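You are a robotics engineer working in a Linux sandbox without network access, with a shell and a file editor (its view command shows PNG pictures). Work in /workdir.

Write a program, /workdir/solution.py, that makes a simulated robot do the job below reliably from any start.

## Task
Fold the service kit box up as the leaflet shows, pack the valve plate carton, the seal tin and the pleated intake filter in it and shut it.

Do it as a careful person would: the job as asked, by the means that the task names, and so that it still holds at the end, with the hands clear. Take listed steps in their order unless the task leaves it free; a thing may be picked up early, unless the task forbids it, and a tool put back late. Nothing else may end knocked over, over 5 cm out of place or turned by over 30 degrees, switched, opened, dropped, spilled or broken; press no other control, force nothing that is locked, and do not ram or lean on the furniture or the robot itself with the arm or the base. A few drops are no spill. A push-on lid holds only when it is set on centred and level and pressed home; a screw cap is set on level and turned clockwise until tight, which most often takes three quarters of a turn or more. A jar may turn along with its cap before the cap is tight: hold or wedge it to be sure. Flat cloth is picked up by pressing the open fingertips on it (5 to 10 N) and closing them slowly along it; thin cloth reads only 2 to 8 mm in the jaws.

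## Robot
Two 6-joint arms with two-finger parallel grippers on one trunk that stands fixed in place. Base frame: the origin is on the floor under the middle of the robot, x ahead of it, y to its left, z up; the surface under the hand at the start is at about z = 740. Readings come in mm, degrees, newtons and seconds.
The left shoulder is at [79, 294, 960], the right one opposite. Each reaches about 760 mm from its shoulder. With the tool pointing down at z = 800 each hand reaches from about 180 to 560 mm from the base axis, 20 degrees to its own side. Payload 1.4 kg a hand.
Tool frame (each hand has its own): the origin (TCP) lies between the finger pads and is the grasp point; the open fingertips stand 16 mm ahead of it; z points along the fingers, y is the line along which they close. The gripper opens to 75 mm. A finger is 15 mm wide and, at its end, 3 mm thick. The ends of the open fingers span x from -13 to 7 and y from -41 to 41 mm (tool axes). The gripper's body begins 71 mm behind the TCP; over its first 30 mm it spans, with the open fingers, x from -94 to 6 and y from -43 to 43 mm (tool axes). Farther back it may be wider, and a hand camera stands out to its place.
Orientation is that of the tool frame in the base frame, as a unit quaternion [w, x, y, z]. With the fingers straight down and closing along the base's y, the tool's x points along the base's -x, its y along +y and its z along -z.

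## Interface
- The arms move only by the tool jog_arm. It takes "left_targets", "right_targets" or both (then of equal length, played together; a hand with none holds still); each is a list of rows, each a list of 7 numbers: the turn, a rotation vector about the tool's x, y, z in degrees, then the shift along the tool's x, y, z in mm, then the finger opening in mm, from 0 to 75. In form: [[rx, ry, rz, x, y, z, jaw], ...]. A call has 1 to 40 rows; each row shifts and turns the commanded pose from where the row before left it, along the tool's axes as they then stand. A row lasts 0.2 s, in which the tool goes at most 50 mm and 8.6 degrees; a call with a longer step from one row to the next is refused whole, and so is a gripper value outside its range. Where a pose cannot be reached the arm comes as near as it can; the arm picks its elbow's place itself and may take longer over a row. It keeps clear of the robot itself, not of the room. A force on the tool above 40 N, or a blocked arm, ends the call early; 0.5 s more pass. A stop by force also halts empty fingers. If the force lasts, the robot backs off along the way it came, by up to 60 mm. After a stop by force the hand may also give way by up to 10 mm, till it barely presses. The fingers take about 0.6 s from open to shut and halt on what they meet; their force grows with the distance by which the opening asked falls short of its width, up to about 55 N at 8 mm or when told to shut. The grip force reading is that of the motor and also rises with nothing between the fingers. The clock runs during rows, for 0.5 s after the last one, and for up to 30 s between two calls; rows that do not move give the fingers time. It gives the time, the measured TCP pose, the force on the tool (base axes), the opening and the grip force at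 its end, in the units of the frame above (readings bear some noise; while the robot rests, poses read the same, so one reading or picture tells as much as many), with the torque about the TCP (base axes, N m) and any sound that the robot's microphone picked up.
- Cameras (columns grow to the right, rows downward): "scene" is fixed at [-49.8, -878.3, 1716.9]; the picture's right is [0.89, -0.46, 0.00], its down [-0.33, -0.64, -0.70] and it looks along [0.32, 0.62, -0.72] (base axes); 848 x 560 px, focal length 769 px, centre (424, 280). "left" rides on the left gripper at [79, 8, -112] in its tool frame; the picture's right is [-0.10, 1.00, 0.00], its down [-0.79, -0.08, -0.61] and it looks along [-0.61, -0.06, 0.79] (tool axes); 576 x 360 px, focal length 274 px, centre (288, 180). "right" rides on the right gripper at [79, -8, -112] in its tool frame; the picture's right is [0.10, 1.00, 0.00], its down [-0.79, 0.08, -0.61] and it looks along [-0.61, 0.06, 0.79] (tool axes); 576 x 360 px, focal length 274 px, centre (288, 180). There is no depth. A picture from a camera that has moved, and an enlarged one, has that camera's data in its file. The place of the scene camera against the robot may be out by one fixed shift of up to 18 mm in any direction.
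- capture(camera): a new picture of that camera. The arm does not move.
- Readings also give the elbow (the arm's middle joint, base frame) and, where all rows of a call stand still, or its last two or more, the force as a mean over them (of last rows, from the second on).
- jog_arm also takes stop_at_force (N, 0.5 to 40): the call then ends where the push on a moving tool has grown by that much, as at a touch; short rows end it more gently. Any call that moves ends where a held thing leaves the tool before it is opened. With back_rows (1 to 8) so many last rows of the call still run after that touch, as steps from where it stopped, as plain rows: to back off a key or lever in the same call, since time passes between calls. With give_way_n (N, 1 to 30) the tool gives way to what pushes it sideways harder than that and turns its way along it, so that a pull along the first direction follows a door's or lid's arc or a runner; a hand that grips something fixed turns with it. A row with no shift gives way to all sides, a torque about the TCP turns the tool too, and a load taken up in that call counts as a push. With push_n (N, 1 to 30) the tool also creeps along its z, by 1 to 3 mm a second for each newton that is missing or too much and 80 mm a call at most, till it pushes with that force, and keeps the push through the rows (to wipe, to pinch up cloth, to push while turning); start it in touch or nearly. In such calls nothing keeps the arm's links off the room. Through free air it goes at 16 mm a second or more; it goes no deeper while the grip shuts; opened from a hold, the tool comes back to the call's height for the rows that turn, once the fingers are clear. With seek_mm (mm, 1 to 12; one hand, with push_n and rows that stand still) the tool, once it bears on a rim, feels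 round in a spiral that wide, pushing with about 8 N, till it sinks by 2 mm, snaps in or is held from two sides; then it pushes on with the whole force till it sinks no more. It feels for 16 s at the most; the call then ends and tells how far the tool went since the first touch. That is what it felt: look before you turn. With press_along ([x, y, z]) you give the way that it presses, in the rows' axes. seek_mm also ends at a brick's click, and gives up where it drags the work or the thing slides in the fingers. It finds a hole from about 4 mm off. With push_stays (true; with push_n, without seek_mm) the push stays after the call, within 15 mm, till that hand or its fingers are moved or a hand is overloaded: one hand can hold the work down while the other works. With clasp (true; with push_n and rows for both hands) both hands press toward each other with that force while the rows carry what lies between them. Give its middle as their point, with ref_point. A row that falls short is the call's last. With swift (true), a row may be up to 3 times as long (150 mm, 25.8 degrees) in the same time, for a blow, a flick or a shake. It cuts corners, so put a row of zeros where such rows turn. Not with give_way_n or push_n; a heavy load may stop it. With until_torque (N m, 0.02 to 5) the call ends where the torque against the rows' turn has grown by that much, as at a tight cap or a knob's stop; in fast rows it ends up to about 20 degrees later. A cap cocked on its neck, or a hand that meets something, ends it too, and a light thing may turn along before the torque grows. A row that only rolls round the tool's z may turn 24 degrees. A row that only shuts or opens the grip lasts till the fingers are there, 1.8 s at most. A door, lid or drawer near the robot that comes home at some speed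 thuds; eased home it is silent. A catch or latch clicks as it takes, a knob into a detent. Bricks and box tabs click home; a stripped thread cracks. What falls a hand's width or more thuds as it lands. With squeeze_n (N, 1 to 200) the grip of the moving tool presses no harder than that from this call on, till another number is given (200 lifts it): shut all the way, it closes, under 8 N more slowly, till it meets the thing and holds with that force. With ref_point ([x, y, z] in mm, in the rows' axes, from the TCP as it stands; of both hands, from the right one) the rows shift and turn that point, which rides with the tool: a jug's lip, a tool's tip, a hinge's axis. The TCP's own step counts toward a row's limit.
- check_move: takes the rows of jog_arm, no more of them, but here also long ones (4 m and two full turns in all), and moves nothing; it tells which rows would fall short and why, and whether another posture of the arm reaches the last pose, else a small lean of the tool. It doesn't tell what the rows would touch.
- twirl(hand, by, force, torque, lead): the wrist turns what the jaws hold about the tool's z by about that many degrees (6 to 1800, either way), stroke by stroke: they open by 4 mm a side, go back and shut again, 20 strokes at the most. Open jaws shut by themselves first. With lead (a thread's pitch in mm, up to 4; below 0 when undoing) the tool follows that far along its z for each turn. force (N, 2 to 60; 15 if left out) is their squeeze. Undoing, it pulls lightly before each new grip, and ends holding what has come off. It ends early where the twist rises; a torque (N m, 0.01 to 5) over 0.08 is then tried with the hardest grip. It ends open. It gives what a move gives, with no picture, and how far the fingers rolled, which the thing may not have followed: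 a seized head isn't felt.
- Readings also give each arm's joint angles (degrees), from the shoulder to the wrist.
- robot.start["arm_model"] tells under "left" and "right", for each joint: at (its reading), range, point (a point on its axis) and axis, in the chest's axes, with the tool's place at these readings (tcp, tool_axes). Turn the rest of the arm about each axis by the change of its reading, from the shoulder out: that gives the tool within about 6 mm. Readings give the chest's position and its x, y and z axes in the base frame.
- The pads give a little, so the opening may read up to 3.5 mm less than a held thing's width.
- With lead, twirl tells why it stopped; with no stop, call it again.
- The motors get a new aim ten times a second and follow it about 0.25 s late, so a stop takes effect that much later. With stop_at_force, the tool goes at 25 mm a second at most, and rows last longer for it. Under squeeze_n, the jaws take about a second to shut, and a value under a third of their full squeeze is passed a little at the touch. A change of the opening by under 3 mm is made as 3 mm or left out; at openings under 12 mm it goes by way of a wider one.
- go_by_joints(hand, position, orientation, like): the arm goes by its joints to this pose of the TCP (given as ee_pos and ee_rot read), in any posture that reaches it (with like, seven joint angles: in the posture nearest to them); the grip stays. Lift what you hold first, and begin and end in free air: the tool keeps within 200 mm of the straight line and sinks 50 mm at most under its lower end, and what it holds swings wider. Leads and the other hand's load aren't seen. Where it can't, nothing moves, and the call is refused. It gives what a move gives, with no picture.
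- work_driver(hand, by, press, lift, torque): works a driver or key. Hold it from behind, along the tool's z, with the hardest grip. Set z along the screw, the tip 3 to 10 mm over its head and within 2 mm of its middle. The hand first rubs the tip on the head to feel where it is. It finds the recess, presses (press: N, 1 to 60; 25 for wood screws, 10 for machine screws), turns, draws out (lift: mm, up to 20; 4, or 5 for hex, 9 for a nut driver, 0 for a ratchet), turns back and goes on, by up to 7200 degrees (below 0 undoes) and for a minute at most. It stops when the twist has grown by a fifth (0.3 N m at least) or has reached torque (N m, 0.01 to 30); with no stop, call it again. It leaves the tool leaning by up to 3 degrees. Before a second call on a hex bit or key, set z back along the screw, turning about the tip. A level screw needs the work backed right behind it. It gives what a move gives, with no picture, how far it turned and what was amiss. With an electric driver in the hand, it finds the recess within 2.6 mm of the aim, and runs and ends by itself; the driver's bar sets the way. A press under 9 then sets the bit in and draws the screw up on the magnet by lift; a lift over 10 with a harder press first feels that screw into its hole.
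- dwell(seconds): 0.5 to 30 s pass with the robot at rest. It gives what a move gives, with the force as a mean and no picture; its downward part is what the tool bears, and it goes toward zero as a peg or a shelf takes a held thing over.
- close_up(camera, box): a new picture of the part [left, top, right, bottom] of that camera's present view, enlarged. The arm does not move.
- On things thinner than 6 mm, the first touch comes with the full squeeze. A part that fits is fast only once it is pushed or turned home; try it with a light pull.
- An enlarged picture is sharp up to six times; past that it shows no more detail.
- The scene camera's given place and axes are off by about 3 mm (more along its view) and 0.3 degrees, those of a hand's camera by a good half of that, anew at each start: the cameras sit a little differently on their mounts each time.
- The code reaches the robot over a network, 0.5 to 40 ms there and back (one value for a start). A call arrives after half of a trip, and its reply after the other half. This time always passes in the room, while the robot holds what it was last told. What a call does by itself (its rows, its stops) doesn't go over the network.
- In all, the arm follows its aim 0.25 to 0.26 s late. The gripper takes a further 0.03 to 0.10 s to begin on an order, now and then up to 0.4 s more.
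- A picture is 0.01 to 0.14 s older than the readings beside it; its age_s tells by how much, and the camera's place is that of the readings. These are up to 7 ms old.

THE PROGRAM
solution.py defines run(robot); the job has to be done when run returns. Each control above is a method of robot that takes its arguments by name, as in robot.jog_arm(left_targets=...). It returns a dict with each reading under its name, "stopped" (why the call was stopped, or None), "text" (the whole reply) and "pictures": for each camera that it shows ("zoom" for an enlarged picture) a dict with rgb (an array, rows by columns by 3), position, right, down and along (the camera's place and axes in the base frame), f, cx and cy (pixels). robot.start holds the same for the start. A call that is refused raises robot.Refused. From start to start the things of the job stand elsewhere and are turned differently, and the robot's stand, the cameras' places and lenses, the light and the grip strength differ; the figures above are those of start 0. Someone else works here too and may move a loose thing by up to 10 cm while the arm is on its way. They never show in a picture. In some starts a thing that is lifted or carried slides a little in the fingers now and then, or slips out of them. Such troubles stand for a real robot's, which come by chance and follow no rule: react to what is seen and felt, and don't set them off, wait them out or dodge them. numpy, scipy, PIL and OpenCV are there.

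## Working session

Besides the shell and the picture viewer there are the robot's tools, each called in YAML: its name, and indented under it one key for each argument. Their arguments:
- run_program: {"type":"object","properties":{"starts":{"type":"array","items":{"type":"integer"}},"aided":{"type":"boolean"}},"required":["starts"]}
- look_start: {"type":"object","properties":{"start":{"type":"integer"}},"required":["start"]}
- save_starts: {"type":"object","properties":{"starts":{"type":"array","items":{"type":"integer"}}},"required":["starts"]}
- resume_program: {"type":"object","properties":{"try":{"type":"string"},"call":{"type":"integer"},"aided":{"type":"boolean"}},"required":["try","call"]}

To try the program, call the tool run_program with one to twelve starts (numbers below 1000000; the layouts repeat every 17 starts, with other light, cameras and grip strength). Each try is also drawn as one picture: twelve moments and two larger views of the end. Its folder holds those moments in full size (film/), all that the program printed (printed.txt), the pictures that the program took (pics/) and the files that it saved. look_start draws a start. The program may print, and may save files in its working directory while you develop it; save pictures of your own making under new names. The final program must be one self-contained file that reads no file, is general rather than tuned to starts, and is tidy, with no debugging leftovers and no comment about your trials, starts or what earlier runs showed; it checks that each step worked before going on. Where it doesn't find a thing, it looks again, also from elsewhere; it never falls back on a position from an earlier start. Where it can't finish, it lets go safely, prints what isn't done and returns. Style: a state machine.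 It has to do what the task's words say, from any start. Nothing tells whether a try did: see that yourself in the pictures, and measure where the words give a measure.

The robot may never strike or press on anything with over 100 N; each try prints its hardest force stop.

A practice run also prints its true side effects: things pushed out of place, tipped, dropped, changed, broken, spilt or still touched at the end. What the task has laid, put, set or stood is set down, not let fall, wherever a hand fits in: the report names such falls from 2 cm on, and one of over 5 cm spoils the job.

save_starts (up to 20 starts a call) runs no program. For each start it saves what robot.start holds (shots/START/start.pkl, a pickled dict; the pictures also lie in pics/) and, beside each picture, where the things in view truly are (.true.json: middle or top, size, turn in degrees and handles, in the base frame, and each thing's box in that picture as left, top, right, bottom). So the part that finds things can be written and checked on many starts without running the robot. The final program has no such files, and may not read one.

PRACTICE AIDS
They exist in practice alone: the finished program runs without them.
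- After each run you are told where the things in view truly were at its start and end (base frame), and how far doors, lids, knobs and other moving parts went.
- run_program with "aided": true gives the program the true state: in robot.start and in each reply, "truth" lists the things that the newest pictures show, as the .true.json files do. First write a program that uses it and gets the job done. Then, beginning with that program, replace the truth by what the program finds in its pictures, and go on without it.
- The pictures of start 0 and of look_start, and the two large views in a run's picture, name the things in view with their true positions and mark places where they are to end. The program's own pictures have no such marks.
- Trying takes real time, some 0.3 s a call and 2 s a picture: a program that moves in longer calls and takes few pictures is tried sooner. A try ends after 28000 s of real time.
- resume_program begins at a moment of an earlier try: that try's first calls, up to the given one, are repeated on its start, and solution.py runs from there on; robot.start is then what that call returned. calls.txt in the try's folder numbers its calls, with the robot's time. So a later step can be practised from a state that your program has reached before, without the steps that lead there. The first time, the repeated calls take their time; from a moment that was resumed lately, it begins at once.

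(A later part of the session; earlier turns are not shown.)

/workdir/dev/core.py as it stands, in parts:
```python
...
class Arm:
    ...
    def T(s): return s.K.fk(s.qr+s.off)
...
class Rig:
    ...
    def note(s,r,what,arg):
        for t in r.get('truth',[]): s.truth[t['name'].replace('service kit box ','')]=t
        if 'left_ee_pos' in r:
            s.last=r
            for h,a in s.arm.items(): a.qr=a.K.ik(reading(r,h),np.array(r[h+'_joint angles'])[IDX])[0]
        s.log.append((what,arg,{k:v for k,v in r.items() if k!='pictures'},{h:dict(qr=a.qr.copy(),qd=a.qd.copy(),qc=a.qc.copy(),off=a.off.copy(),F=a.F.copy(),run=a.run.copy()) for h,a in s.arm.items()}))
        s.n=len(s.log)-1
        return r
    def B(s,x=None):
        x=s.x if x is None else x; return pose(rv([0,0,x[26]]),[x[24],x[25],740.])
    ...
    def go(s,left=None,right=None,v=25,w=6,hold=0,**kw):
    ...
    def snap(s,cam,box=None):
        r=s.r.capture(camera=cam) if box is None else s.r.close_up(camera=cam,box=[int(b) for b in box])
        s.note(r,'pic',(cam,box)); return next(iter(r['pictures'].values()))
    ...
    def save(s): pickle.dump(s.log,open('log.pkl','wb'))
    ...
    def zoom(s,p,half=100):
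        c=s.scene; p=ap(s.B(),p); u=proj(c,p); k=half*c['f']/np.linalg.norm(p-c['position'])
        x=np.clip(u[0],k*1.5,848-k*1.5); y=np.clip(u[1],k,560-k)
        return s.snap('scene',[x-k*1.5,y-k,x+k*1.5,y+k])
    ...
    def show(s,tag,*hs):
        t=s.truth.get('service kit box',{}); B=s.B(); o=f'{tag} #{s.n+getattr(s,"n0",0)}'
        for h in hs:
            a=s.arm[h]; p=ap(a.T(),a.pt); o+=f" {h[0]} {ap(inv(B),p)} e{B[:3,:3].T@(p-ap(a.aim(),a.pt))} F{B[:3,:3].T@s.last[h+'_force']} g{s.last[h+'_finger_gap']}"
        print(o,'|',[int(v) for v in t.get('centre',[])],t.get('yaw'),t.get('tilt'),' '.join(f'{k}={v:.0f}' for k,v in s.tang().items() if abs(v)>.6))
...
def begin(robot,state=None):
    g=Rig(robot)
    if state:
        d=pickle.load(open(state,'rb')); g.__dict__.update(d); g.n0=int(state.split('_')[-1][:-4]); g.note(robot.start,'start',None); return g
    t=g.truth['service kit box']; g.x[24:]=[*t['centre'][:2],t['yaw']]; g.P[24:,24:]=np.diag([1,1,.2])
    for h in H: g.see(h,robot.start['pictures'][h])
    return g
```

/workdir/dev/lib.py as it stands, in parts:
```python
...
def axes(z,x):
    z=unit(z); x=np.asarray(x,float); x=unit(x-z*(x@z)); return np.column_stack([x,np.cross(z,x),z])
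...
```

```bash
cd /workdir; ls; cat dev/core.py; cat solution.py
```

```text
dev
mont.py
pics
runs
shots
solution.py
start0
v
from card import *
KP=np.array([80,80,80,10,10,10.])
TIP=np.array([0,0,16.])
class Arm:
    def __init__(s,start,h):
        s.h=h; s.K=Kin(start,h); s.cmd=reading(start,h); s.qr=s.K.ik(s.cmd)[0]; s.qc=s.qr.copy(); s.qd=s.qr.copy()
        s.mount=inv(s.cmd)@campose(start['pictures'][h]) if h in start['pictures'] else None
        s.jaw=75.; s.F=np.zeros(3); s.pt=TIP; s.dir=np.zeros(6); s.off=np.zeros(6); s.run=np.zeros(6)
        s.band=np.array([[.25,1.3,.3,.4,.55,.6],[.25,1.2,1.1,.4,.55,.6]]); s.qpic=s.qr.copy(); s.trim=np.zeros(6)
    def T(s): return s.K.fk(s.qr+s.off)
    def aim(s): return s.K.fk(s.qd+s.off)
    def load(s,q,F,pt):
        T,J,_=s.K.fk(q,True); return np.degrees((J[:3].T@F+J[3:].T@np.cross(T[:3,:3]@pt,F))/1000/KP)
    def step(s,T,F,pt):
        q,err=s.K.ik(T,s.qd+s.off); qd=q-s.off; dq=qd-s.qd
        s.run=np.where(dq*s.run<-1e-4,0,s.run)+dq
        s.dir=np.clip(s.dir+dq*5,-1,1); s.qd=qd
        return qd+s.load(q,F,pt)+s.dir*s.band.mean(0)+(s.band[0]-s.band[1])/2+s.trim,err
class Way:
    def __init__(s,T,F=(0,0,0),jaw=None,pt=TIP): s.T=T; s.F=np.array(F,float); s.jaw=jaw; s.pt=np.array(pt,float)
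class Rig:
    EPS=np.array([.25,.3,.4,.6,.3,.6])
    def __init__(s,robot):
        s.r=robot; s.last=robot.start; s.arm={h:Arm(robot.start,h) for h in H}; s.n=0
        s.x=np.zeros(27); s.P=np.diag(np.r_[np.tile(np.r_[[1.5,2.5,3,3.5,2,4],s.EPS],2),100,100,30]**2)
        s.ang={}; s.truth={}; s.log=[]; s.note(robot.start,'start',None); s.scene=robot.start['pictures'].get('scene')
    def note(s,r,what,arg):
        for t in r.get('truth',[]): s.truth[t['name'].replace('service kit box ','')]=t
        if 'left_ee_pos' in r:
            s.last=r
            for h,a in s.arm.items(): a.qr=a.K.ik(reading(r,h),np.array(r[h+'_joint angles'])[IDX])[0]
        s.log.append((what,arg,{k:v for k,v in r.items() if k!='pictures'},{h:dict(qr=a.qr.copy(),qd=a.qd.copy(),qc=a.qc.copy(),off=a.off.copy(),F=a.F.copy(),run=a.run.copy()) for h,a in s.arm.items()}))
        s.n=len(s.log)-1
        return r
    def B(s,x=None):
        x=s.x if x is None else x; return pose(rv([0,0,x[26]]),[x[24],x[25],740.])
    def loosen(s,mm,deg): s.P[24:,24:]+=np.diag([mm**2,mm**2,deg**2])
    def go(s,left=None,right=None,v=25,w=6,hold=0,**kw):
        W={h:[(p if isinstance(p,Way) else Way(p)) for p in (ps if isinstance(ps,list) else [ps])] for h,ps in (('left',left),('right',right)) if ps is not None}
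        steps=[]; cur={h:Way(s.arm[h].aim(),s.arm[h].F,s.arm[h].jaw,s.arm[h].pt) for h in W}
        for i in range(max(len(p) for p in W.values())):
            nxt={h:W[h][min(i,len(W[h])-1)] for h in W}
            k=max(1,*[math.ceil(max(np.linalg.norm(nxt[h].T[:3,3]-cur[h].T[:3,3])/v,np.linalg.norm(tov(cur[h].T[:3,:3].T@nxt[h].T[:3,:3]))/w,np.linalg.norm(nxt[h].F-cur[h].F)/5)-1e-6) for h in W])
            for h in W:
                if nxt[h].jaw is None: nxt[h].jaw=cur[h].jaw
            for j in range(k):
                t=(j+1)/k; st={}
                for h in W:
                    a,c,n=s.arm[h],cur[h],nxt[h]
                    qc,err=a.step(lerp(c.T,n.T,t),c.F+t*(n.F-c.F),n.pt)
                    if err>3: print('IK',h,round(err),a.qd)
                    st[h]=(qc,c.jaw+t*(n.jaw-c.jaw))
                steps.append(st)
            cur=nxt
        for h in W: s.arm[h].F,s.arm[h].pt=cur[h].F,cur[h].pt
        return s.play(steps+[steps[-1]]*hold,learn=hold>1,**kw)
    def play(s,steps,learn=False,**kw):
        q0={h:a.qr.copy() for h,a in s.arm.items()}; hs=list(steps[0]); rows=[]; prev={h:s.arm[h].cmd for h in hs}
        for st in steps:
            T={h:s.arm[h].K.fk(st[h][0]) for h in hs}
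            k=max(1,*[math.ceil(max(np.linalg.norm(T[h][:3,3]-prev[h][:3,3])/49,np.linalg.norm(tov(prev[h][:3,:3].T@T[h][:3,:3]))/8.5)) for h in hs])
            rows+=[{h:(lerp(prev[h],T[h],(j+1)/k),st[h][1]) for h in hs} for j in range(k)]; prev=T
        for i in range(0,len(rows),40):
            part=rows[i:i+40]; arg={}
            for h in hs:
                c=s.arm[h].cmd; arg[h+'_targets']=[]
                for row in part:
                    D=inv(c)@row[h][0]; c=row[h][0]; arg[h+'_targets'].append([*map(float,tov(D[:3,:3])),*map(float,D[:3,3]),float(np.clip(row[h][1],0,75))])
            r=s.r.jog_arm(**arg,**kw); short=re.findall(r'(left|right) hand out of reach.*?row (\d+)(.*)',r['text'])
            row=part[min(int(m[1]) for m in short)-1 if short else -1]
            for h in hs: a=s.arm[h]; a.cmd,a.jaw=row[h]; a.qc=a.K.ik(a.cmd,a.qc)[0]
            s.note(r,'jog',(arg,kw))
            snd=[l for l in r['text'].split('\n') if not re.match(r'(left|right)(_| joints allow)|chest|clock',l)]
            if snd: print('TEXT',snd)
            if r['stopped'] or short:
                print('STOP',r['stopped'])
                for h in hs:
                    a=s.arm[h]; a.qd=a.qr.copy()
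                    if r['stopped'] or h in [m[0] for m in short]: a.cmd=reading(r,h); a.qc=a.qr.copy(); a.F=np.zeros(3)
                raise RuntimeError('stopped')
        for h in hs:
            a=s.arm[h]
            if learn and not a.F.any():
                e=a.qc-a.qr; dq=a.qr-q0[h]
                for j in range(6):
                    if abs(dq[j])>.3 and abs(a.dir[j])>.99 and dq[j]*a.dir[j]>0 and abs(e[j])<(3 if j in(1,2) else 1.2):
                        i=int(dq[j]<0); a.band[i,j]+=.5*(e[j]*np.sign(dq[j])-a.band[i,j])
            a.run[:]=0
        return True
    def settle(s,*hs,tol=1.5,n=3):
        for it in range(n):
            st={}
            for h in hs:
                a=s.arm[h]; T,A=a.T(),a.aim()
                if np.linalg.norm(ap(T,a.pt)-ap(A,a.pt))<tol: continue
                e=a.qd-a.qr; lag=a.qc-a.qr; sg=np.sign(e); band=np.where(e>0,a.band[0],a.band[1])
                qc=np.where(lag*sg>band-.2,a.qc+e,a.qd+sg*band); big=abs(e)>np.array([.08,.08,.08,.15,.15,.4])
                st[h]=(np.where(big,qc,a.qc),a.jaw); a.dir=np.where(big,sg,a.dir)
            if not st: return
            s.play([st]*2,True)
    def snap(s,cam,box=None):
        r=s.r.capture(camera=cam) if box is None else s.r.close_up(camera=cam,box=[int(b) for b in box])
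        s.note(r,'pic',(cam,box)); return next(iter(r['pictures'].values()))
    def see(s,h,c=None,free=None,**kw):
        c=s.snap(h) if c is None else c; a=s.arm[h]; o=12*H.index(h); q=a.K.ik(campose(c)@inv(a.mount),a.qr)[0]
        rho=np.exp(-abs(q-a.qpic)/25-np.linalg.norm(q-a.qpic)/60); a.qpic=q; e=slice(o+6,o+12)
        s.x[e]*=rho; s.P[e]*=rho[:,None]; s.P[:,e]*=rho; s.P[e,e]+=np.diag((1-rho**2)*s.EPS**2)
        view=lambda x:inv(a.K.fk(q+x[o:o+6]+x[e])@a.mount)@s.B(x)
        def slope(x): Mi=inv(view(x)); return np.array([nudge_of(view(x+.01*d)@Mi)/.01 for d in np.eye(27)]).T
        G=slope(s.x); S=G@s.P@G.T+np.diag([.05]*3+[.3]*3)**2; M0=view(s.x)
        sd=c['f']*np.sqrt(np.radians(1)**2*(S[0,0]+S[1,1])+(S[3,3]+S[4,4])/200**2)
        M,an,n,err,cov=fit(c,M0,s.ang,free,S,[k for k in (30,18,10) if k<3*sd or k==10]+[6,4,3])
        if n>=30 and err<.6:
            x=s.x.copy(); Rm=np.linalg.inv(np.linalg.inv(cov[:6,:6])-.999*np.linalg.inv(S)); z=nudge_of(M@inv(M0)); z=z+Rm@np.linalg.solve(S,z)
            Mz=None
            for it in range(3):
                G=slope(x); K=s.P@G.T@np.linalg.inv(G@s.P@G.T+Rm+np.diag([.05]*3+[.3]*3)**2)
                x=s.x+K@(z-nudge_of(view(x)@inv(M0))+G@(x-s.x))
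            s.x=x; s.P=s.P-K@G@s.P; s.P=(s.P+s.P.T)/2; s.ang.update(an)
            for k,g in enumerate(H): s.arm[g].off=s.x[12*k:12*k+6]+s.x[12*k+6:12*k+12]
        print('see',h,s.n,n,round(err,2),'B',s.x[24:],'jump',nudge_of(M@inv(M0)),{k:round(an[k]) for k in free or {}})
        return n
    # development helpers
    def save(s): pickle.dump(s.log,open('log.pkl','wb'))
    def state(s):
        s.save(); d={k:v for k,v in s.__dict__.items() if k not in('r','log')}; d['log']=[]; pickle.dump(d,open(f'state_{s.n+getattr(s,"n0",0)}.pkl','wb')); print('STATE',s.n+getattr(s,'n0',0))
    def zoom(s,p,half=100):
        c=s.scene; p=ap(s.B(),p); u=proj(c,p); k=half*c['f']/np.linalg.norm(p-c['position'])
        x=np.clip(u[0],k*1.5,848-k*1.5); y=np.clip(u[1],k,560-k)
        return s.snap('scene',[x-k*1.5,y-k,x+k*1.5,y+k])
    def tang(s): return {k:s.truth[n]['now'] for k,n in TRUE.items() if n in s.truth}
    def show(s,tag,*hs):
        t=s.truth.get('service kit box',{}); B=s.B(); o=f'{tag} #{s.n+getattr(s,"n0",0)}'
        for h in hs:
            a=s.arm[h]; p=ap(a.T(),a.pt); o+=f" {h[0]} {ap(inv(B),p)} e{B[:3,:3].T@(p-ap(a.aim(),a.pt))} F{B[:3,:3].T@s.last[h+'_force']} g{s.last[h+'_finger_gap']}"
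        print(o,'|',[int(v) for v in t.get('centre',[])],t.get('yaw'),t.get('tilt'),' '.join(f'{k}={v:.0f}' for k,v in s.tang().items() if abs(v)>.6))
    def way(s,p,z,x,F=(0,0,0),jaw=None,pt=TIP):
        B=s.B(); R=B[:3,:3]; return Way(at(axes(R@np.array(z,float),R@np.array(x,float)),ap(B,p),pt),R@np.array(F,float),jaw,pt)
def park(h): return Way(pose(axes([0,0,-1],[-1,0,0]),[300,330 if h=='left' else -330,960]))
def begin(robot,state=None):
    g=Rig(robot)
    if state:
        d=pickle.load(open(state,'rb')); g.__dict__.update(d); g.n0=int(state.split('_')[-1][:-4]); g.note(robot.start,'start',None); return g
    t=g.truth['service kit box']; g.x[24:]=[*t['centre'][:2],t['yaw']]; g.P[24:,24:]=np.diag([1,1,.2])
    for h in H: g.see(h,robot.start['pictures'][h])
    return g
import sys; sys.path.insert(0,'/workdir/dev')
from core import *
def run(robot):
    g=begin(robot,'/workdir/runs/008_start6/state_12.pkl')
    try: main(g)
    except RuntimeError: pass
    g.save()
def main(g):
    W=g.way; h='right'; go=lambda ws,**k:g.go(**{h:ws},**k)
    zl,xl=[0,0,-1],[0,1,0]; S=-1
    sg=np.sign(axes(zl,xl)[0,1])*S
    def P(t,jaw,F,k=-1,z=5):
        t=np.radians(t); w=W([S*66,0,z],[S*np.sin(t),0,-np.cos(t)],xl,F=[0,0,-F],jaw=jaw,pt=[0,-sg*jaw/2,16]); w.pt=np.array([0,k*sg*jaw/2,16]); return w
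    def tips(tag):
        a=g.arm[h]; j=g.last[h+'_finger_gap']; g.show(tag,h); print('     in/out',ap(inv(g.B())@a.T(),[[0,-sg*j/2,16],[0,sg*j/2,16]]).ravel(),g.last[h+'_finger_force'])
    go(P(-4,75,10,0.2),w=3,hold=2); tips('tilt')
    for jaw in (70,66,63):
        go(P(-4,jaw,10,0),hold=1); tips('cl')
    g.zoom([S*110,0,20],60); g.snap(h)
    for th in (0,10,20,30,45,60):
        e=np.array([86.5+48.5*np.cos(np.radians(th))-66,0,48.5*np.sin(np.radians(th))-3]); jaw=np.linalg.norm(e)-6
        go(P(np.degrees(np.arctan2(e[2],e[0])),jaw,10),w=3,hold=1); tips(f'th{th}')
        if th in(20,60): g.zoom([S*110,0,20],60); g.snap(h)
    go(P(np.degrees(np.arctan2(e[2],e[0])),75,5),w=3,hold=1); tips(f'open')
    g.note(g.r.dwell(seconds=4),'dwell',5); g.show('wait',h)
```

```bash
cd /workdir; cat dev/lib.py; cat dev/card.py; cat dev/off.py
```

```text
import re, numpy as np, pickle, math, time
from scipy.spatial.transform import Rotation as Rot
np.set_printoptions(precision=1,suppress=True,linewidth=160)
def unit(v): v=np.asarray(v,float); return v/np.linalg.norm(v)
def rv(v): return Rot.from_rotvec(np.radians(v)).as_matrix()
def tov(R): return np.degrees(Rot.from_matrix(R).as_rotvec())
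def pose(R,p):
    T=np.eye(4); T[:3,:3]=R; T[:3,3]=p; return T
def inv(T): return pose(T[:3,:3].T,-T[:3,:3].T@T[:3,3])
def ap(T,p): return np.asarray(p,float)@T[:3,:3].T+T[:3,3]
def axes(z,x):
    z=unit(z); x=np.asarray(x,float); x=unit(x-z*(x@z)); return np.column_stack([x,np.cross(z,x),z])
def reading(r,h):
    w,x,y,z=r[h+'_ee_rot']; return pose(Rot.from_quat([x,y,z,w]).as_matrix(),r[h+'_ee_pos'])
def lerp(A,B,t): return pose(A[:3,:3]@rv(t*tov(A[:3,:3].T@B[:3,:3])),A[:3,3]+t*(B[:3,3]-A[:3,3]))
def at(R,tip,off=(0,0,16)): return pose(R,np.asarray(tip,float)-R@np.asarray(off,float))
def shift(T,d): return pose(T[:3,:3],T[:3,3]+d)
IDX=[0,1,3,4,5,6]
class Kin:
    def __init__(s,start,h):
        m=start['arm_model'][h]; c=np.array(start['chest position'])
        s.q0=np.array(m['at'])[IDX]; s.P=np.array(m['point'])[IDX]+c
        s.A=np.array([unit(m['axis'][i]) for i in IDX]); s.lim=np.array(m['range'])[IDX]
        s.T0=pose(Rot.from_matrix(np.array(m['tool_axes']).T).as_matrix(),np.array(m['tcp'])+c)
    def fk(s,q,jac=False):
        M=np.eye(4); P=[];A=[]
        for i in range(6):
            P.append(ap(M,s.P[i])); A.append(M[:3,:3]@s.A[i])
            a=s.A[i]; t=math.radians(q[i]-s.q0[i]); K=np.array([[0,-a[2],a[1]],[a[2],0,-a[0]],[-a[1],a[0],0]])
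            R=np.eye(3)+math.sin(t)*K+(1-math.cos(t))*K@K
            M=M@pose(R,s.P[i]-R@s.P[i])
        T=M@s.T0
        if not jac: return T
        P=np.array(P);A=np.array(A)
        return T,np.vstack([np.cross(A,T[:3,3]-P).T,A.T]),P
    def ik(s,T,q=None,n=40):
        q=np.array(s.q0 if q is None else q,float)
        for i in range(n):
            F,J,_=s.fk(q,True); e=np.r_[T[:3,3]-F[:3,3],200*np.radians(tov(T[:3,:3]@F[:3,:3].T))]
            if np.linalg.norm(e)<0.05: break
            J=J*np.array([1,1,1,200,200,200])[:,None]
            d=np.degrees(np.linalg.solve(J.T@J+100*np.eye(6),J.T@e)); d*=min(1,20/abs(d).max())
            q=np.clip(q+d,s.lim[:,0],s.lim[:,1])
        return q,np.linalg.norm(e)
H=('left','right')
class Bot:
    def __init__(s,robot,cmd=None):
        s.r=robot; s.last=robot.start; s.log=[]
        s.cmd={h:reading(robot.start,h) for h in H} if cmd is None else cmd
        s.jaw={h:75. if robot.start[h+'_finger_gap']>70 else robot.start[h+'_finger_gap'] for h in H}
        s.truth={}; s.note(robot.start,'start',None)
    def note(s,r,what,arg):
        for t in r.get('truth',[]): s.truth[t['name'].replace('service kit box ','')]=t
        s.log.append((what,arg,{k:v for k,v in r.items() if k not in('pictures',)},{h:s.cmd[h].copy() for h in H}))
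        if 'left_ee_pos' in r: s.last=r
        return r
    def save(s): pickle.dump(s.log,open('log.pkl','wb'))
    def T(s,h): return reading(s.last,h)
    def F(s,h): return np.array(s.last[h+'_force'])
    def q(s,h): return np.array(s.last[h+'_joint angles'])[IDX]
    def go(s,left=None,right=None,v=25,w=7,jaw=None,hold=0,**kw):
        W={h:([p] if isinstance(p,np.ndarray) else list(p)) for h,p in (('left',left),('right',right)) if p is not None}
        jaw=jaw or {}
        for h in jaw: W.setdefault(h,[s.cmd[h]])
        n=max(len(p) for p in W.values()); path={h:[] for h in W}; cur={h:s.cmd[h] for h in W}
        for i in range(n):
            nxt={h:W[h][min(i,len(W[h])-1)] for h in W}
            k=max(1,*[math.ceil(max(np.linalg.norm(nxt[h][:3,3]-cur[h][:3,3])/v,np.linalg.norm(tov(cur[h][:3,:3].T@nxt[h][:3,:3]))/w)-1e-6) for h in W])
            for h in W: path[h]+=[lerp(cur[h],nxt[h],(j+1)/k) for j in range(k)]
            cur=nxt
        for h in W: path[h]+=[cur[h]]*hold
        s.jaw.update(jaw); N=len(next(iter(path.values())))
        for a in range(0,N,40):
            rows={}
            for h in W:
                rr=[]
                for T in path[h][a:a+40]:
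                    D=inv(s.cmd[h])@T; rr.append([*map(float,tov(D[:3,:3])),*map(float,D[:3,3]),float(s.jaw[h])]); s.cmd[h]=T
                rows[h+'_targets']=rr
            r=s.r.jog_arm(**rows,**kw); s.note(r,'jog',(rows,kw))
            if r['stopped']:
                print('STOPPED',r['stopped'])
                for h in W: s.cmd[h]=s.T(h)
                break
            m=re.findall(r'(left|right) hand out of reach.*?row (\d+)(.*)',r['text'])
            if m:
                print('SHORT',m); k=min(int(x[1]) for x in m)
                for h in W: s.cmd[h]=path[h][a+k-1]
                break
        return r
    def snap(s,cam,box=None,name=None):
        r=s.r.capture(camera=cam) if box is None else s.r.close_up(camera=cam,box=[int(b) for b in box])
        s.note(r,'pic',(cam,box)); return next(iter(r['pictures'].values()))
    def zoom(s,p,half=120,cam='scene'):
        c=s.r.start['pictures'][cam] if not hasattr(s,'scene') else s.scene
        u=proj(c,p); k=half*c['f']/np.linalg.norm(np.array(p)-c['position'])
        x=np.clip(u[0],k*1.5,848-k*1.5); y=np.clip(u[1],k,560-k)
        return s.snap(cam,[x-k*1.5,y-k,x+k*1.5,y+k])
    def box(s):
        t=s.truth['service kit box']; return pose(rv([0,0,t['yaw']]),[t['centre'][0],t['centre'][1],740.])
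    def angles(s): return ' '.join(f"{''.join(w[0] for w in n.split()) if ' ' in n else n}={t['now']:.0f}" for n,t in sorted(s.truth.items()) if 'now' in t and abs(t['now'])>0.6)
    def show(s,tag,h):
        t=s.truth.get('service kit box',{}); B=s.box() if t else np.eye(4); T=s.T(h)
        print(f"{tag:8s} n={len(s.log)-1} tip",ap(inv(B),ap(T,[0,0,16])),'cmd-read',B[:3,:3].T@(ap(s.cmd[h],[0,0,16])-ap(T,[0,0,16])),'F',B[:3,:3].T@s.F(h),'gap',s.last[h+'_finger_gap'],'box',t.get('centre'),t.get('yaw'),t.get('tilt'),s.angles())
def proj(c,p):
    d=np.asarray(p,float)-c['position']; z=d@c['along']
    return np.stack([c['cx']+c['f']*(d@c['right'])/z,c['cy']+c['f']*(d@c['down'])/z],-1)
from lib import *
import cv2
THICK=3.0
def mirror(half): return half+[(-x,y) for x,y in half[::-1]]
def flip(p): return [(-x,y) for x,y in p[::-1]]
SIDE=[(86.5,-68.2),(135,-68.2),(135,68.2),(86.5,68.2)]
FEAR=[(90,-68.2),(90,-127),(123.3,-127),(133.2,-107.2),(133.2,-68.2)]
BEAR=[(90,68.2),(133.2,68.2),(133.2,105),(123.3,124.8),(90,124.8)]
WING=[(82,127),(91,128.7),(98.5,134),(106.5,143),(114.5,155),(122.3,171),(122.3,232.3),(82,248)]
# name: parent, point on crease, axis, outline (counter-clockwise, flat blank)
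PANELS={
 'base':(None,(0,0),(1,0),mirror([(86.5,-71.6),(86.5,71.6)])),
 'front':('base',(0,-71.6),(-1,0),mirror([(87.8,-119.6),(87.8,-71.6)])),
 'top':('front',(0,-119.6),(-1,0),mirror([(84.5,-126.6),(84.5,-119.6)])),
 'inner':('top',(0,-126.6),(-1,0),mirror([(30,-172),(32,-175),(63,-175),(65,-172),(81,-172),(84.3,-126.6)])),
 'back':('base',(0,71.6),(1,0),mirror([(87,71.6),(87,120.5)])),
 'lid':('back',(0,119.7),(1,0),mirror([(83,119.7),(83,254.5)])),
 'flap':('lid',(0,252.4),(1,0),mirror([(78,252.4),(65.6,294.2)])),
 'side+':('base',(86.5,0),(0,-1),SIDE),'side-':('base',(-86.5,0),(0,1),flip(SIDE)),
 'fear+':('side+',(111,-68.2),(-1,0),FEAR),'fear-':('side-',(-111,-68.2),(-1,0),flip(FEAR)),
 'bear+':('side+',(111,68.2),(1,0),BEAR),'bear-':('side-',(-111,68.2),(1,0),flip(BEAR)),
 'wing+':('lid',(82,186),(0,-1),WING),'wing-':('lid',(-82,186),(0,1),flip(WING))}
TRUE={'front':'front wall','top':'wall top','inner':'inner wall','back':'back wall','lid':'lid','flap':'lid flap','side+':'right side','side-':'left side','fear+':'right front ear','fear-':'left front ear','bear+':'right back ear','bear-':'left back ear','wing+':'right lid wing','wing-':'left lid wing'}
def frames(ang):
    F={}
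    for n,(par,p,a,_) in PANELS.items():
        if par is None: F[n]=np.eye(4); continue
        R=rv(np.array([*a,0.])*ang.get(n,0)); p=np.array([*p,THICK/2]); F[n]=F[par]@pose(R,p-R@p)
    return F
def _samples():
    S={}
    for n,(_,_,_,poly) in PANELS.items():
        poly=np.array(poly,float); P=[];D=[]
        for a,b in zip(poly,np.roll(poly,-1,0)):
            L=np.linalg.norm(b-a); k=int(L/4)
            for i in range(k): P.append(a+(b-a)*(i+.5)/k); D.append((b-a)/L)
        S[n]=np.c_[P,np.zeros(len(P))],np.c_[D,np.zeros(len(P))]
    return S
SAMPLES=_samples()
def campose(c): return pose(Rot.from_matrix(np.column_stack([c['right'],c['down'],c['along']])).as_matrix(),c['position'])
def pix(c,P): z=np.maximum(P[...,2:],5); return P[...,:2]/z*c['f']+[c['cx']-.5,c['cy']-.5]
def mask(c,M,ang,names=PANELS):
    F=frames(ang); m=np.zeros(c['rgb'].shape[:2],'u1')
    for n in names:
        poly=np.array(PANELS[n][3],float); T=M@F[n]
        q=[np.round(np.clip(pix(c,ap(T,np.c_[poly,np.full(len(poly),z)])),-4000,4000)*16).astype('i4') for z in (0,THICK)]
        for a in q: cv2.fillPoly(m,[a],255,shift=4)
        for i in range(len(poly)): cv2.fillConvexPoly(m,np.array([q[0][i-1],q[0][i],q[1][i],q[1][i-1]]),255,shift=4)
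    return m
def look_up(im,u):
    u=np.asarray(u,'f4'); sh=u.shape[:-1]; u=u.reshape(len(u),-1,2)
    return cv2.remap(im,u[...,0],u[...,1],cv2.INTER_LINEAR,borderMode=cv2.BORDER_CONSTANT).reshape(sh)
def colours(c):
    if 'mat' not in c:
        im=cv2.GaussianBlur(c['rgb'].astype('f4'),(0,0),.8); r,g,b=im.transpose(2,0,1); s=r+g+b+15
        gr=(g-r)/s; rb=(r-b)/s
        c['mat']=np.clip((gr-.015)/.08,0,1)
        c['card']=np.clip((-gr-.02)/.03,0,1)*np.clip((rb-.07)/.04,0,1)
        c['gr']=g-r
    return c['mat'],c['card']
def outline(c,M,ang):
    """model edge points on the silhouette: panel names, local points, pixels, outward normals"""
    F=frames(ang); m=mask(c,M,ang); N=[];P=[];U=[];V=[]
    for n,(p,d) in SAMPLES.items():
        T=M@F[n]; lo,hi=pix(c,ap(T,p)),pix(c,ap(T,p+[0,0,THICK])); t=pix(c,ap(T,p+d))-lo
        t/=np.linalg.norm(t,axis=1,keepdims=True)+1e-9; nr=np.c_[t[:,1],-t[:,0]]
        for sg in (1,-1):
            v=sg*nr; up=((hi-lo)*v).sum(1)>0; u=np.where(up[:,None],hi,lo)
            ok=(look_up(m,u+2*v)<60)&(look_up(m,u+4*v)<60)&(look_up(m,u-1.5*v)>128)&(ap(T,p)[:,2]>20)
            ok&=(u>3).all(1)&(u<np.array(m.shape[::-1])-4).all(1)
            N+=[n]*ok.sum(); P.append((p+up[:,None]*[0,0,THICK])[ok]); U.append(u[ok]); V.append(v[ok])
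    return np.array(N),np.vstack(P),np.vstack(U),np.vstack(V)
def seek_edges(c,U,V,reach):
    mat,card=colours(c); k=4; s=np.arange(-reach-k-3,reach+k+1,1.0); u=U[:,None]+s[None,:,None]*V[:,None]
    A,C=look_up(mat,u),look_up(card,u); cs=lambda X:np.c_[np.zeros(len(X)),np.cumsum(X,1)]
    A,C=cs(A),cs(C); i=np.arange(k+3,len(s)-k+1)
    sc=((A[:,i+k]-A[:,i])-(A[:,i]-A[:,i-k]))/k
    sc=sc*np.clip((C[:,i]-C[:,i-k-3])/2.5,0,1); off=s[i]-.5
    j=(sc-.25*np.abs(off)/reach).argmax(1); good=sc[np.arange(len(U)),j]>.5; d=off[j]
    t=np.arange(-3,3.1,.5); G=look_up(c['gr'],U[:,None]+(d[:,None]+t)[...,None]*V[:,None])
    g=np.maximum(np.diff(G,axis=1),0)**2+1e-9
    return d+(g*(t[1:]-.25)).sum(1)/g.sum(1),good
PIV=np.array([0,0,150.])
def nudge(x): R=rv(x[:3]); return pose(R,PIV-R@PIV+x[3:6])
def nudge_of(D): return np.r_[tov(D[:3,:3]),ap(D,PIV)-PIV]
def fit(c,M0,ang,free=None,prior=np.diag([16.]*3+[100.]*3),reaches=(30,18,10,6,4,3)):
    """M: box frame -> camera frame. prior: camera turn (deg) / shift (mm) about M0"""
    free=free or {}; names=list(free); a0=np.array([ang.get(n,0.) for n in names]); ang=dict(ang)
    S=np.diag(np.r_[np.zeros(6),[free[n]**2 for n in names]]); S[:6,:6]=prior; W=np.linalg.inv(S); x=np.zeros(len(S))
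    def state(x): return nudge(x)@M0,{**ang,**dict(zip(names,a0+x[6:]))}
    for reach in reaches:
        M,an=state(x); N,P,U,V=outline(c,M,an)
        if len(N)<10: return M,an,0,99,S
        d,good=seek_edges(c,U,V,reach); N,P,U,V,d=N[good],P[good],U[good],V[good],d[good]
        if len(N)<10: return M,an,0,99,S
        tgt=U+d[:,None]*V; groups=[(n,N==n) for n in set(N)]
        def res(x):
            M,an=state(x); F=frames(an); Q=np.zeros_like(P)
            for n,k in groups: Q[k]=ap(M@F[n],P[k])
            return ((pix(c,Q)-tgt)*V).sum(1)
        for it in range(3):
            r=res(x); J=np.array([(res(x+.01*e)-r)/.01 for e in np.eye(len(x))]).T
            s=max(.6,reach/5); w=1/(1+(r/s)**2)/(3*s)**2
            Hs=J.T@(w[:,None]*J)+W; x=x-np.linalg.solve(Hs,J.T@(w*r)+W@x)
    r=res(x); M,an=state(x)
    return M,an,int((abs(r)<1.5).sum()),float(np.median(abs(r))),np.linalg.inv(Hs)
def draw(c,M,ang,k=1,col=(255,255,0)):
    im=cv2.resize((255*(c['rgb']/255.)**.7).astype('u1'),None,fx=k,fy=k,interpolation=cv2.INTER_CUBIC); F=frames(ang)
    for n,v in PANELS.items():
        p=np.array(v[3],float); u=(pix(c,ap(M@F[n],np.c_[p,np.full(len(p),THICK)]))+.5)*k-.5
        cv2.polylines(im,[np.round(np.clip(u,-4000,4000)*16).astype('i4')],True,col,1,cv2.LINE_AA,4)
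    return im
from lib import *
import json,cv2,glob
from PIL import Image
def load(f):
    c={k:(np.array(v) if isinstance(v,list) else v) for k,v in json.load(open(f.replace('.png','.json'))).items()}
    c['rgb']=np.array(Image.open(f).convert('RGB')); return c
def rect(c,B,x0,x1,y0,y1,k=3,z=3):
    # picture: columns = box y, rows = box x
    Y,X=np.meshgrid(np.arange(y0,y1,1/k),np.arange(x0,x1,1/k))
    u=proj(c,ap(B,np.stack([X,Y,X*0+z],-1))).astype('f4')
    return cv2.remap(c['rgb'],u[...,0]-.5,u[...,1]-.5,cv2.INTER_CUBIC)
def grid(im,x0,x1,y0,y1,k,st=10):
    im=im.copy(); o=im.copy()
    for y in range(y0,y1,st): cv2.line(o,(int((y-y0)*k),0),(int((y-y0)*k),im.shape[0]),(0,0,255) if y%50 else (255,0,0),1)
    for x in range(x0,x1,st): cv2.line(o,(0,int((x-x0)*k)),(im.shape[1],int((x-x0)*k)),(0,0,255) if x%50 else (255,0,0),1)
    im=cv2.addWeighted(im,.75,o,.25,0)
    for y in range(y0,y1,st):
        if y%50==0: cv2.putText(im,str(y),(int((y-y0)*k),12),0,.45,(255,255,255))
    for x in range(x0,x1,st):
        if x%50==0: cv2.putText(im,str(x),(0,int((x-x0)*k)),0,.45,(255,255,255))
    return im
def ray(c,u): return unit(c['along']+(u[0]-c['cx'])/c['f']*c['right']+(u[1]-c['cy'])/c['f']*c['down'])
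def tri(obs):
    A=np.zeros((3,3));b=np.zeros(3)
    for c,u in obs:
        d=ray(c,u); M=np.eye(3)-np.outer(d,d); A+=M; b+=M@c['position']
    return np.linalg.solve(A,b)
def onz(c,u,z): d=ray(c,u); return c['position']+d*(z-c['position'][2])/d[2]
def sc(s): return load(f'/workdir/shots/{s}/pics/000_scene.png')
```

View /workdir/start0/pics/000_scene.png

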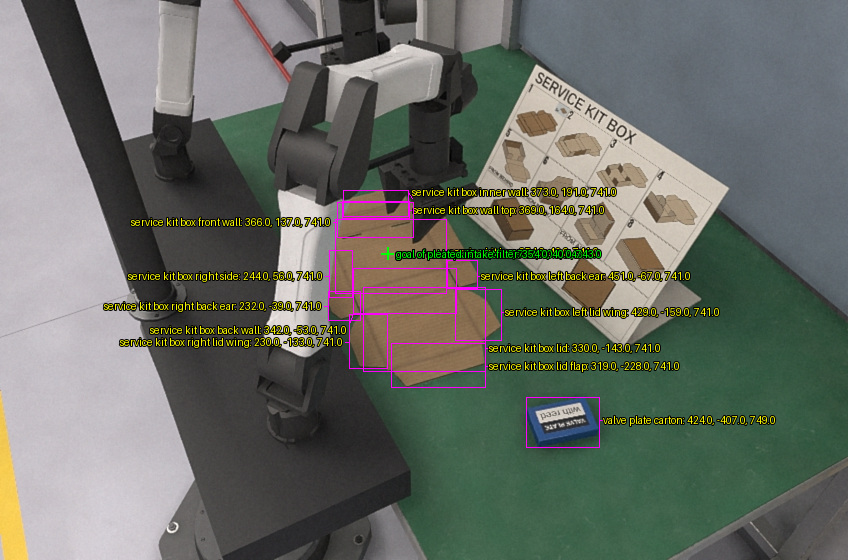

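```bash
cd /workdir; cat > solution.py <<'E'
import sys; sys.path.insert(0,'/workdir/dev')
from core import *
def run(robot):
    g=begin(robot,'/workdir/runs/008_start6/state_12.pkl')
    try: main(g)
    except RuntimeError: pass
    g.save()
def main(g):
    W=g.way; h='right'; go=lambda ws,**k:g.go(**{h:ws},**k)
    zl,xl=[0,0,-1],[0,1,0]; S=-1
    sg=np.sign(axes(zl,xl)[0,1])*S
    def P(t,jaw,F,k=-1,z=5,cmd=None,x=68):
        t=np.radians(t); w=W([S*x,0,z],[S*np.sin(t),0,-np.cos(t)],xl,F=[0,0,-F],jaw=jaw if cmd is None else cmd,pt=[0,-sg*jaw/2,16]); w.pt=np.array([0,k*sg*jaw/2,16]); return w
    def tips(tag):
        a=g.arm[h]; j=g.last[h+'_finger_gap']; g.show(tag,h); print('     in/out',ap(inv(g.B())@a.T(),[[0,-sg*j/2,16],[0,sg*j/2,16]]).ravel(),g.last[h+'_finger_force'])
    go(P(-4,75,10,0.2,x=66),w=3,hold=2); tips('tilt')
    go(P(-4,66,10,0,cmd=55),hold=3,squeeze_n=7); tips('cl')
    g.zoom([S*110,0,20],60); g.snap(h)
    for th in (0,10,20,30,45,60):
        e=np.array([86.5+48.5*np.cos(np.radians(th))-70,0,48.5*np.sin(np.radians(th))-3]); jaw=np.linalg.norm(e)
        go(P(np.degrees(np.arctan2(e[2],e[0])),jaw,12,cmd=jaw-12,x=70),w=3,hold=1); tips(f'th{th}')
        if th in(20,60): g.zoom([S*110,0,20],60); g.snap(h)
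    go(P(np.degrees(np.arctan2(e[2],e[0])),75,5),w=3,hold=1); tips(f'open')
    g.note(g.r.dwell(seconds=4),'dwell',5); g.show('wait',h)
E
```

```text
(no output)
```

resume_program:
  try: "008_start6"
  call: 12
  aided: true

```text
start 6: the program ran to its end; ended at 29 s after 16 calls; force stops 0; side effects: kit box is still touched; picture: runs/011_start6/film.png
truly, at the start (base frame, mm): service kit box middle [384.0, -87.0, 741.0], turned 168.0 degrees; valve plate carton middle [414.0, -471.0, 749.0], turned 103.0 degrees; service kit box inside top [383.0, -89.0, 743.0], turned 168.0 degrees; seal tin middle [338.0, 272.0, 750.0], turned 96.0 degrees; pleated intake filter middle [457.0, 211.0, 751.0], turned 125.0 degrees; service kit box lid middle [345.0, -270.0, 741.0], turned to 0.0 degrees (shut 90.0, open 0.0); service kit box back wall middle [364.0, -181.0, 741.0], turned to -0.0 degrees (shut 90.0, open 0.0); service kit box right front ear middle [295.0, 31.0, 741.0], turned to -0.0 degrees (shut 90.0, open 0.0); service kit box right lid wing middle [247.0, -252.0, 741.0], turned to 0.0 degrees (shut 90.0, open 0.0); service kit box right back ear middle [256.0, -158.0, 741.0], turned to 0.0 degrees (shut 90.0, open 0.0); service kit box inner wall middle [414.0, 60.0, 741.0], turned to 0.0 degrees (shut 90.0, open 0.0); service kit box wall top middle [409.0, 33.0, 741.0], turned to -0.0 degrees (shut 90.0, open 0.0); service kit box lid flap middle [328.0, -354.0, 741.0], turned to 0.0 degrees (shut 90.0, open 0.0); service kit box left lid wing middle [443.0, -293.0, 741.0], turned to 0.0 degrees (shut 90.0, open 0.0); service kit box front wall middle [403.0, 7.0, 741.0], turned to -0.0 degrees (shut 90.0, open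 0.0); service kit box left back ear middle [472.0, -203.0, 741.0], turned to 0.0 degrees (shut 90.0, open 0.0)
truly, at the end (base frame, mm): service kit box middle [383.0, -87.0, 741.0], turned 168.0 degrees; valve plate carton middle [414.0, -471.0, 749.0], turned 103.0 degrees; service kit box inside top [383.0, -89.0, 743.0], turned 168.0 degrees; seal tin middle [338.0, 272.0, 750.0], turned 96.0 degrees; pleated intake filter middle [457.0, 211.0, 751.0], turned 125.0 degrees; service kit box left side middle [491.0, -109.0, 742.0], turned to 0.5 degrees (shut 90.0, open 0.0); service kit box left front ear middle [511.0, -14.0, 742.0], turned to 0.0 degrees (shut 90.0, open 0.0); service kit box left back ear middle [472.0, -203.0, 742.0], turned to 0.0 degrees (shut 90.0, open 0.0); service kit box front wall middle [402.0, 7.0, 742.0], turned to 0.0 degrees (shut 90.0, open 0.0); service kit box back wall middle [363.0, -181.0, 742.0], turned to 0.0 degrees (shut 90.0, open 0.0); service kit box wall top middle [408.0, 34.0, 742.0], turned to -0.0 degrees (shut 90.0, open 0.0); service kit box inner wall middle [413.0, 60.0, 742.0], turned to -0.0 degrees (shut 90.0, open 0.0); service kit box left lid wing middle [442.0, -293.0, 742.0], turned to 0.0 degrees (shut 90.0, open 0.0); service kit box right side middle [275.0, -65.0, 742.0], turned to 0.0 degrees (shut 90.0, open 0.0); service kit box lid middle [345.0, -269.0, 742.0], turned to -0.0 degrees (shut 90.0, open 0.0); service kit box right front ear middle [294.0, 31.0, 742.0], turned to -0.0 degrees (shut 90.0, open 0.0)
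truly, parts that move: service kit box lid turns from 90 (shut) to 0 (open) degrees: 0 at the start, 0 to 0 on the way, -0 at the end; service kit box back wall turns from 90 (shut) to 0 (open) degrees: -0 at the start, -0 to 0.1 on the way, 0 at the end; service kit box right front ear turns from 90 (shut) to 0 (open) degrees: -0 at the start, -0 to -0 on the way, -0 at the end; service kit box right lid wing turns from 90 (shut) to 0 (open) degrees: 0 at the start, 0 to 0 on the way, 0 at the end; service kit box right back ear turns from 90 (shut) to 0 (open) degrees: 0 at the start, 0 to 0 on the way, 0 at the end; service kit box inner wall turns from 90 (shut) to 0 (open) degrees: 0 at the start, 0 to 0 on the way, -0 at the end; service kit box wall top turns from 90 (shut) to 0 (open) degrees: -0 at the start, -0 to -0 on the way, -0 at the end; service kit box lid flap turns from 90 (shut) to 0 (open) degrees: 0 at the start, 0 to 0 on the way, 0 at the end
tilt #13 r [-113.2    0.     5.6] e[-2.3 -0.   3.7] F[ 9.4  6.7 12.5] g74.7 | [384, -87, 741] 168.0 0 
     in/out [ -68.4    0.1    8.  -143.    -0.     4. ] 0.1
cl #14 r [-107.3   -1.8    6.1] e[-6.3 -1.8  3.4] F[1.7 1.4 8.6] g61.2 | [383, -87, 741] 168.0 0 
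     in/out [ -76.7   -1.7    7.4 -137.8   -1.9    4.9] 4.9
th0 #17 r [-74.7  -2.8   7.5] e[-4.7 -2.8  2.5] F[-6.9 -4.9 11.2] g61.2 | [383, -87, 741] 168.0 0 side-=1
     in/out [ -76.6   -2.8    7.5 -137.8   -3.1    5.9] 4.1
th10 #18 r [-74.7  -3.3   7.6] e[-4.7 -3.3  2.6] F[-7.3 -5.7 10. ] g58.5 | [383, -87, 741] 168.0 0 side-=9
     in/out [ -77.7   -3.3    7.9 -135.9   -3.4   13.3] 8.4
th20 #19 r [-72.3  -3.7   7. ] e[-2.3 -3.7  2. ] F[-5.3 -4.4 10.1] g52.5 | [383, -87, 741] 168.0 0 
     in/out [ -77.7   -3.7    8.2 -128.9   -3.6   19.9] 0.1
th30 #22 r [-72.3  -4.    6.3] e[-2.3 -4.   1.3] F[-1.2 -0.2  9.1] g50.7 | [383, -87, 741] 168.0 0 
     in/out [ -77.7   -4.     8.3 -125.2   -3.8   26.1] 0.0
th45 #23 r [-71.8  -5.    5.4] e[-1.8 -5.   0.4] F[-4.4 -4.3  8.5] g47.1 | [383, -87, 741] 168.0 0 
     in/out [ -77.1   -5.     8.7 -117.3   -4.7   33.3] 0.0
th60 #24 r [-71.3  -5.7   4.4] e[-1.3 -5.7 -0.6] F[-3.2 -1.7  8.9] g43.5 | [383, -87, 741] 168.0 0 
     in/out [ -76.1   -5.6    8.8 -108.    -4.8   38.3] 0.0
open #27 r [-75.9  -4.3  10.4] e[-8.  -4.3  5.4] F[-1.8 -0.7 -0.2] g74.4 | [383, -87, 741] 168.0 0 
     in/out [ -76.2   -4.3   10.6 -128.2   -2.9   63.7] 0.0
wait #28 r [-75.7  -4.3  10.4] e[-7.7 -4.3  5.4] F[-2.3 -0.4  1.2] g74.4 | [383, -87, 741] 168.0 0
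```

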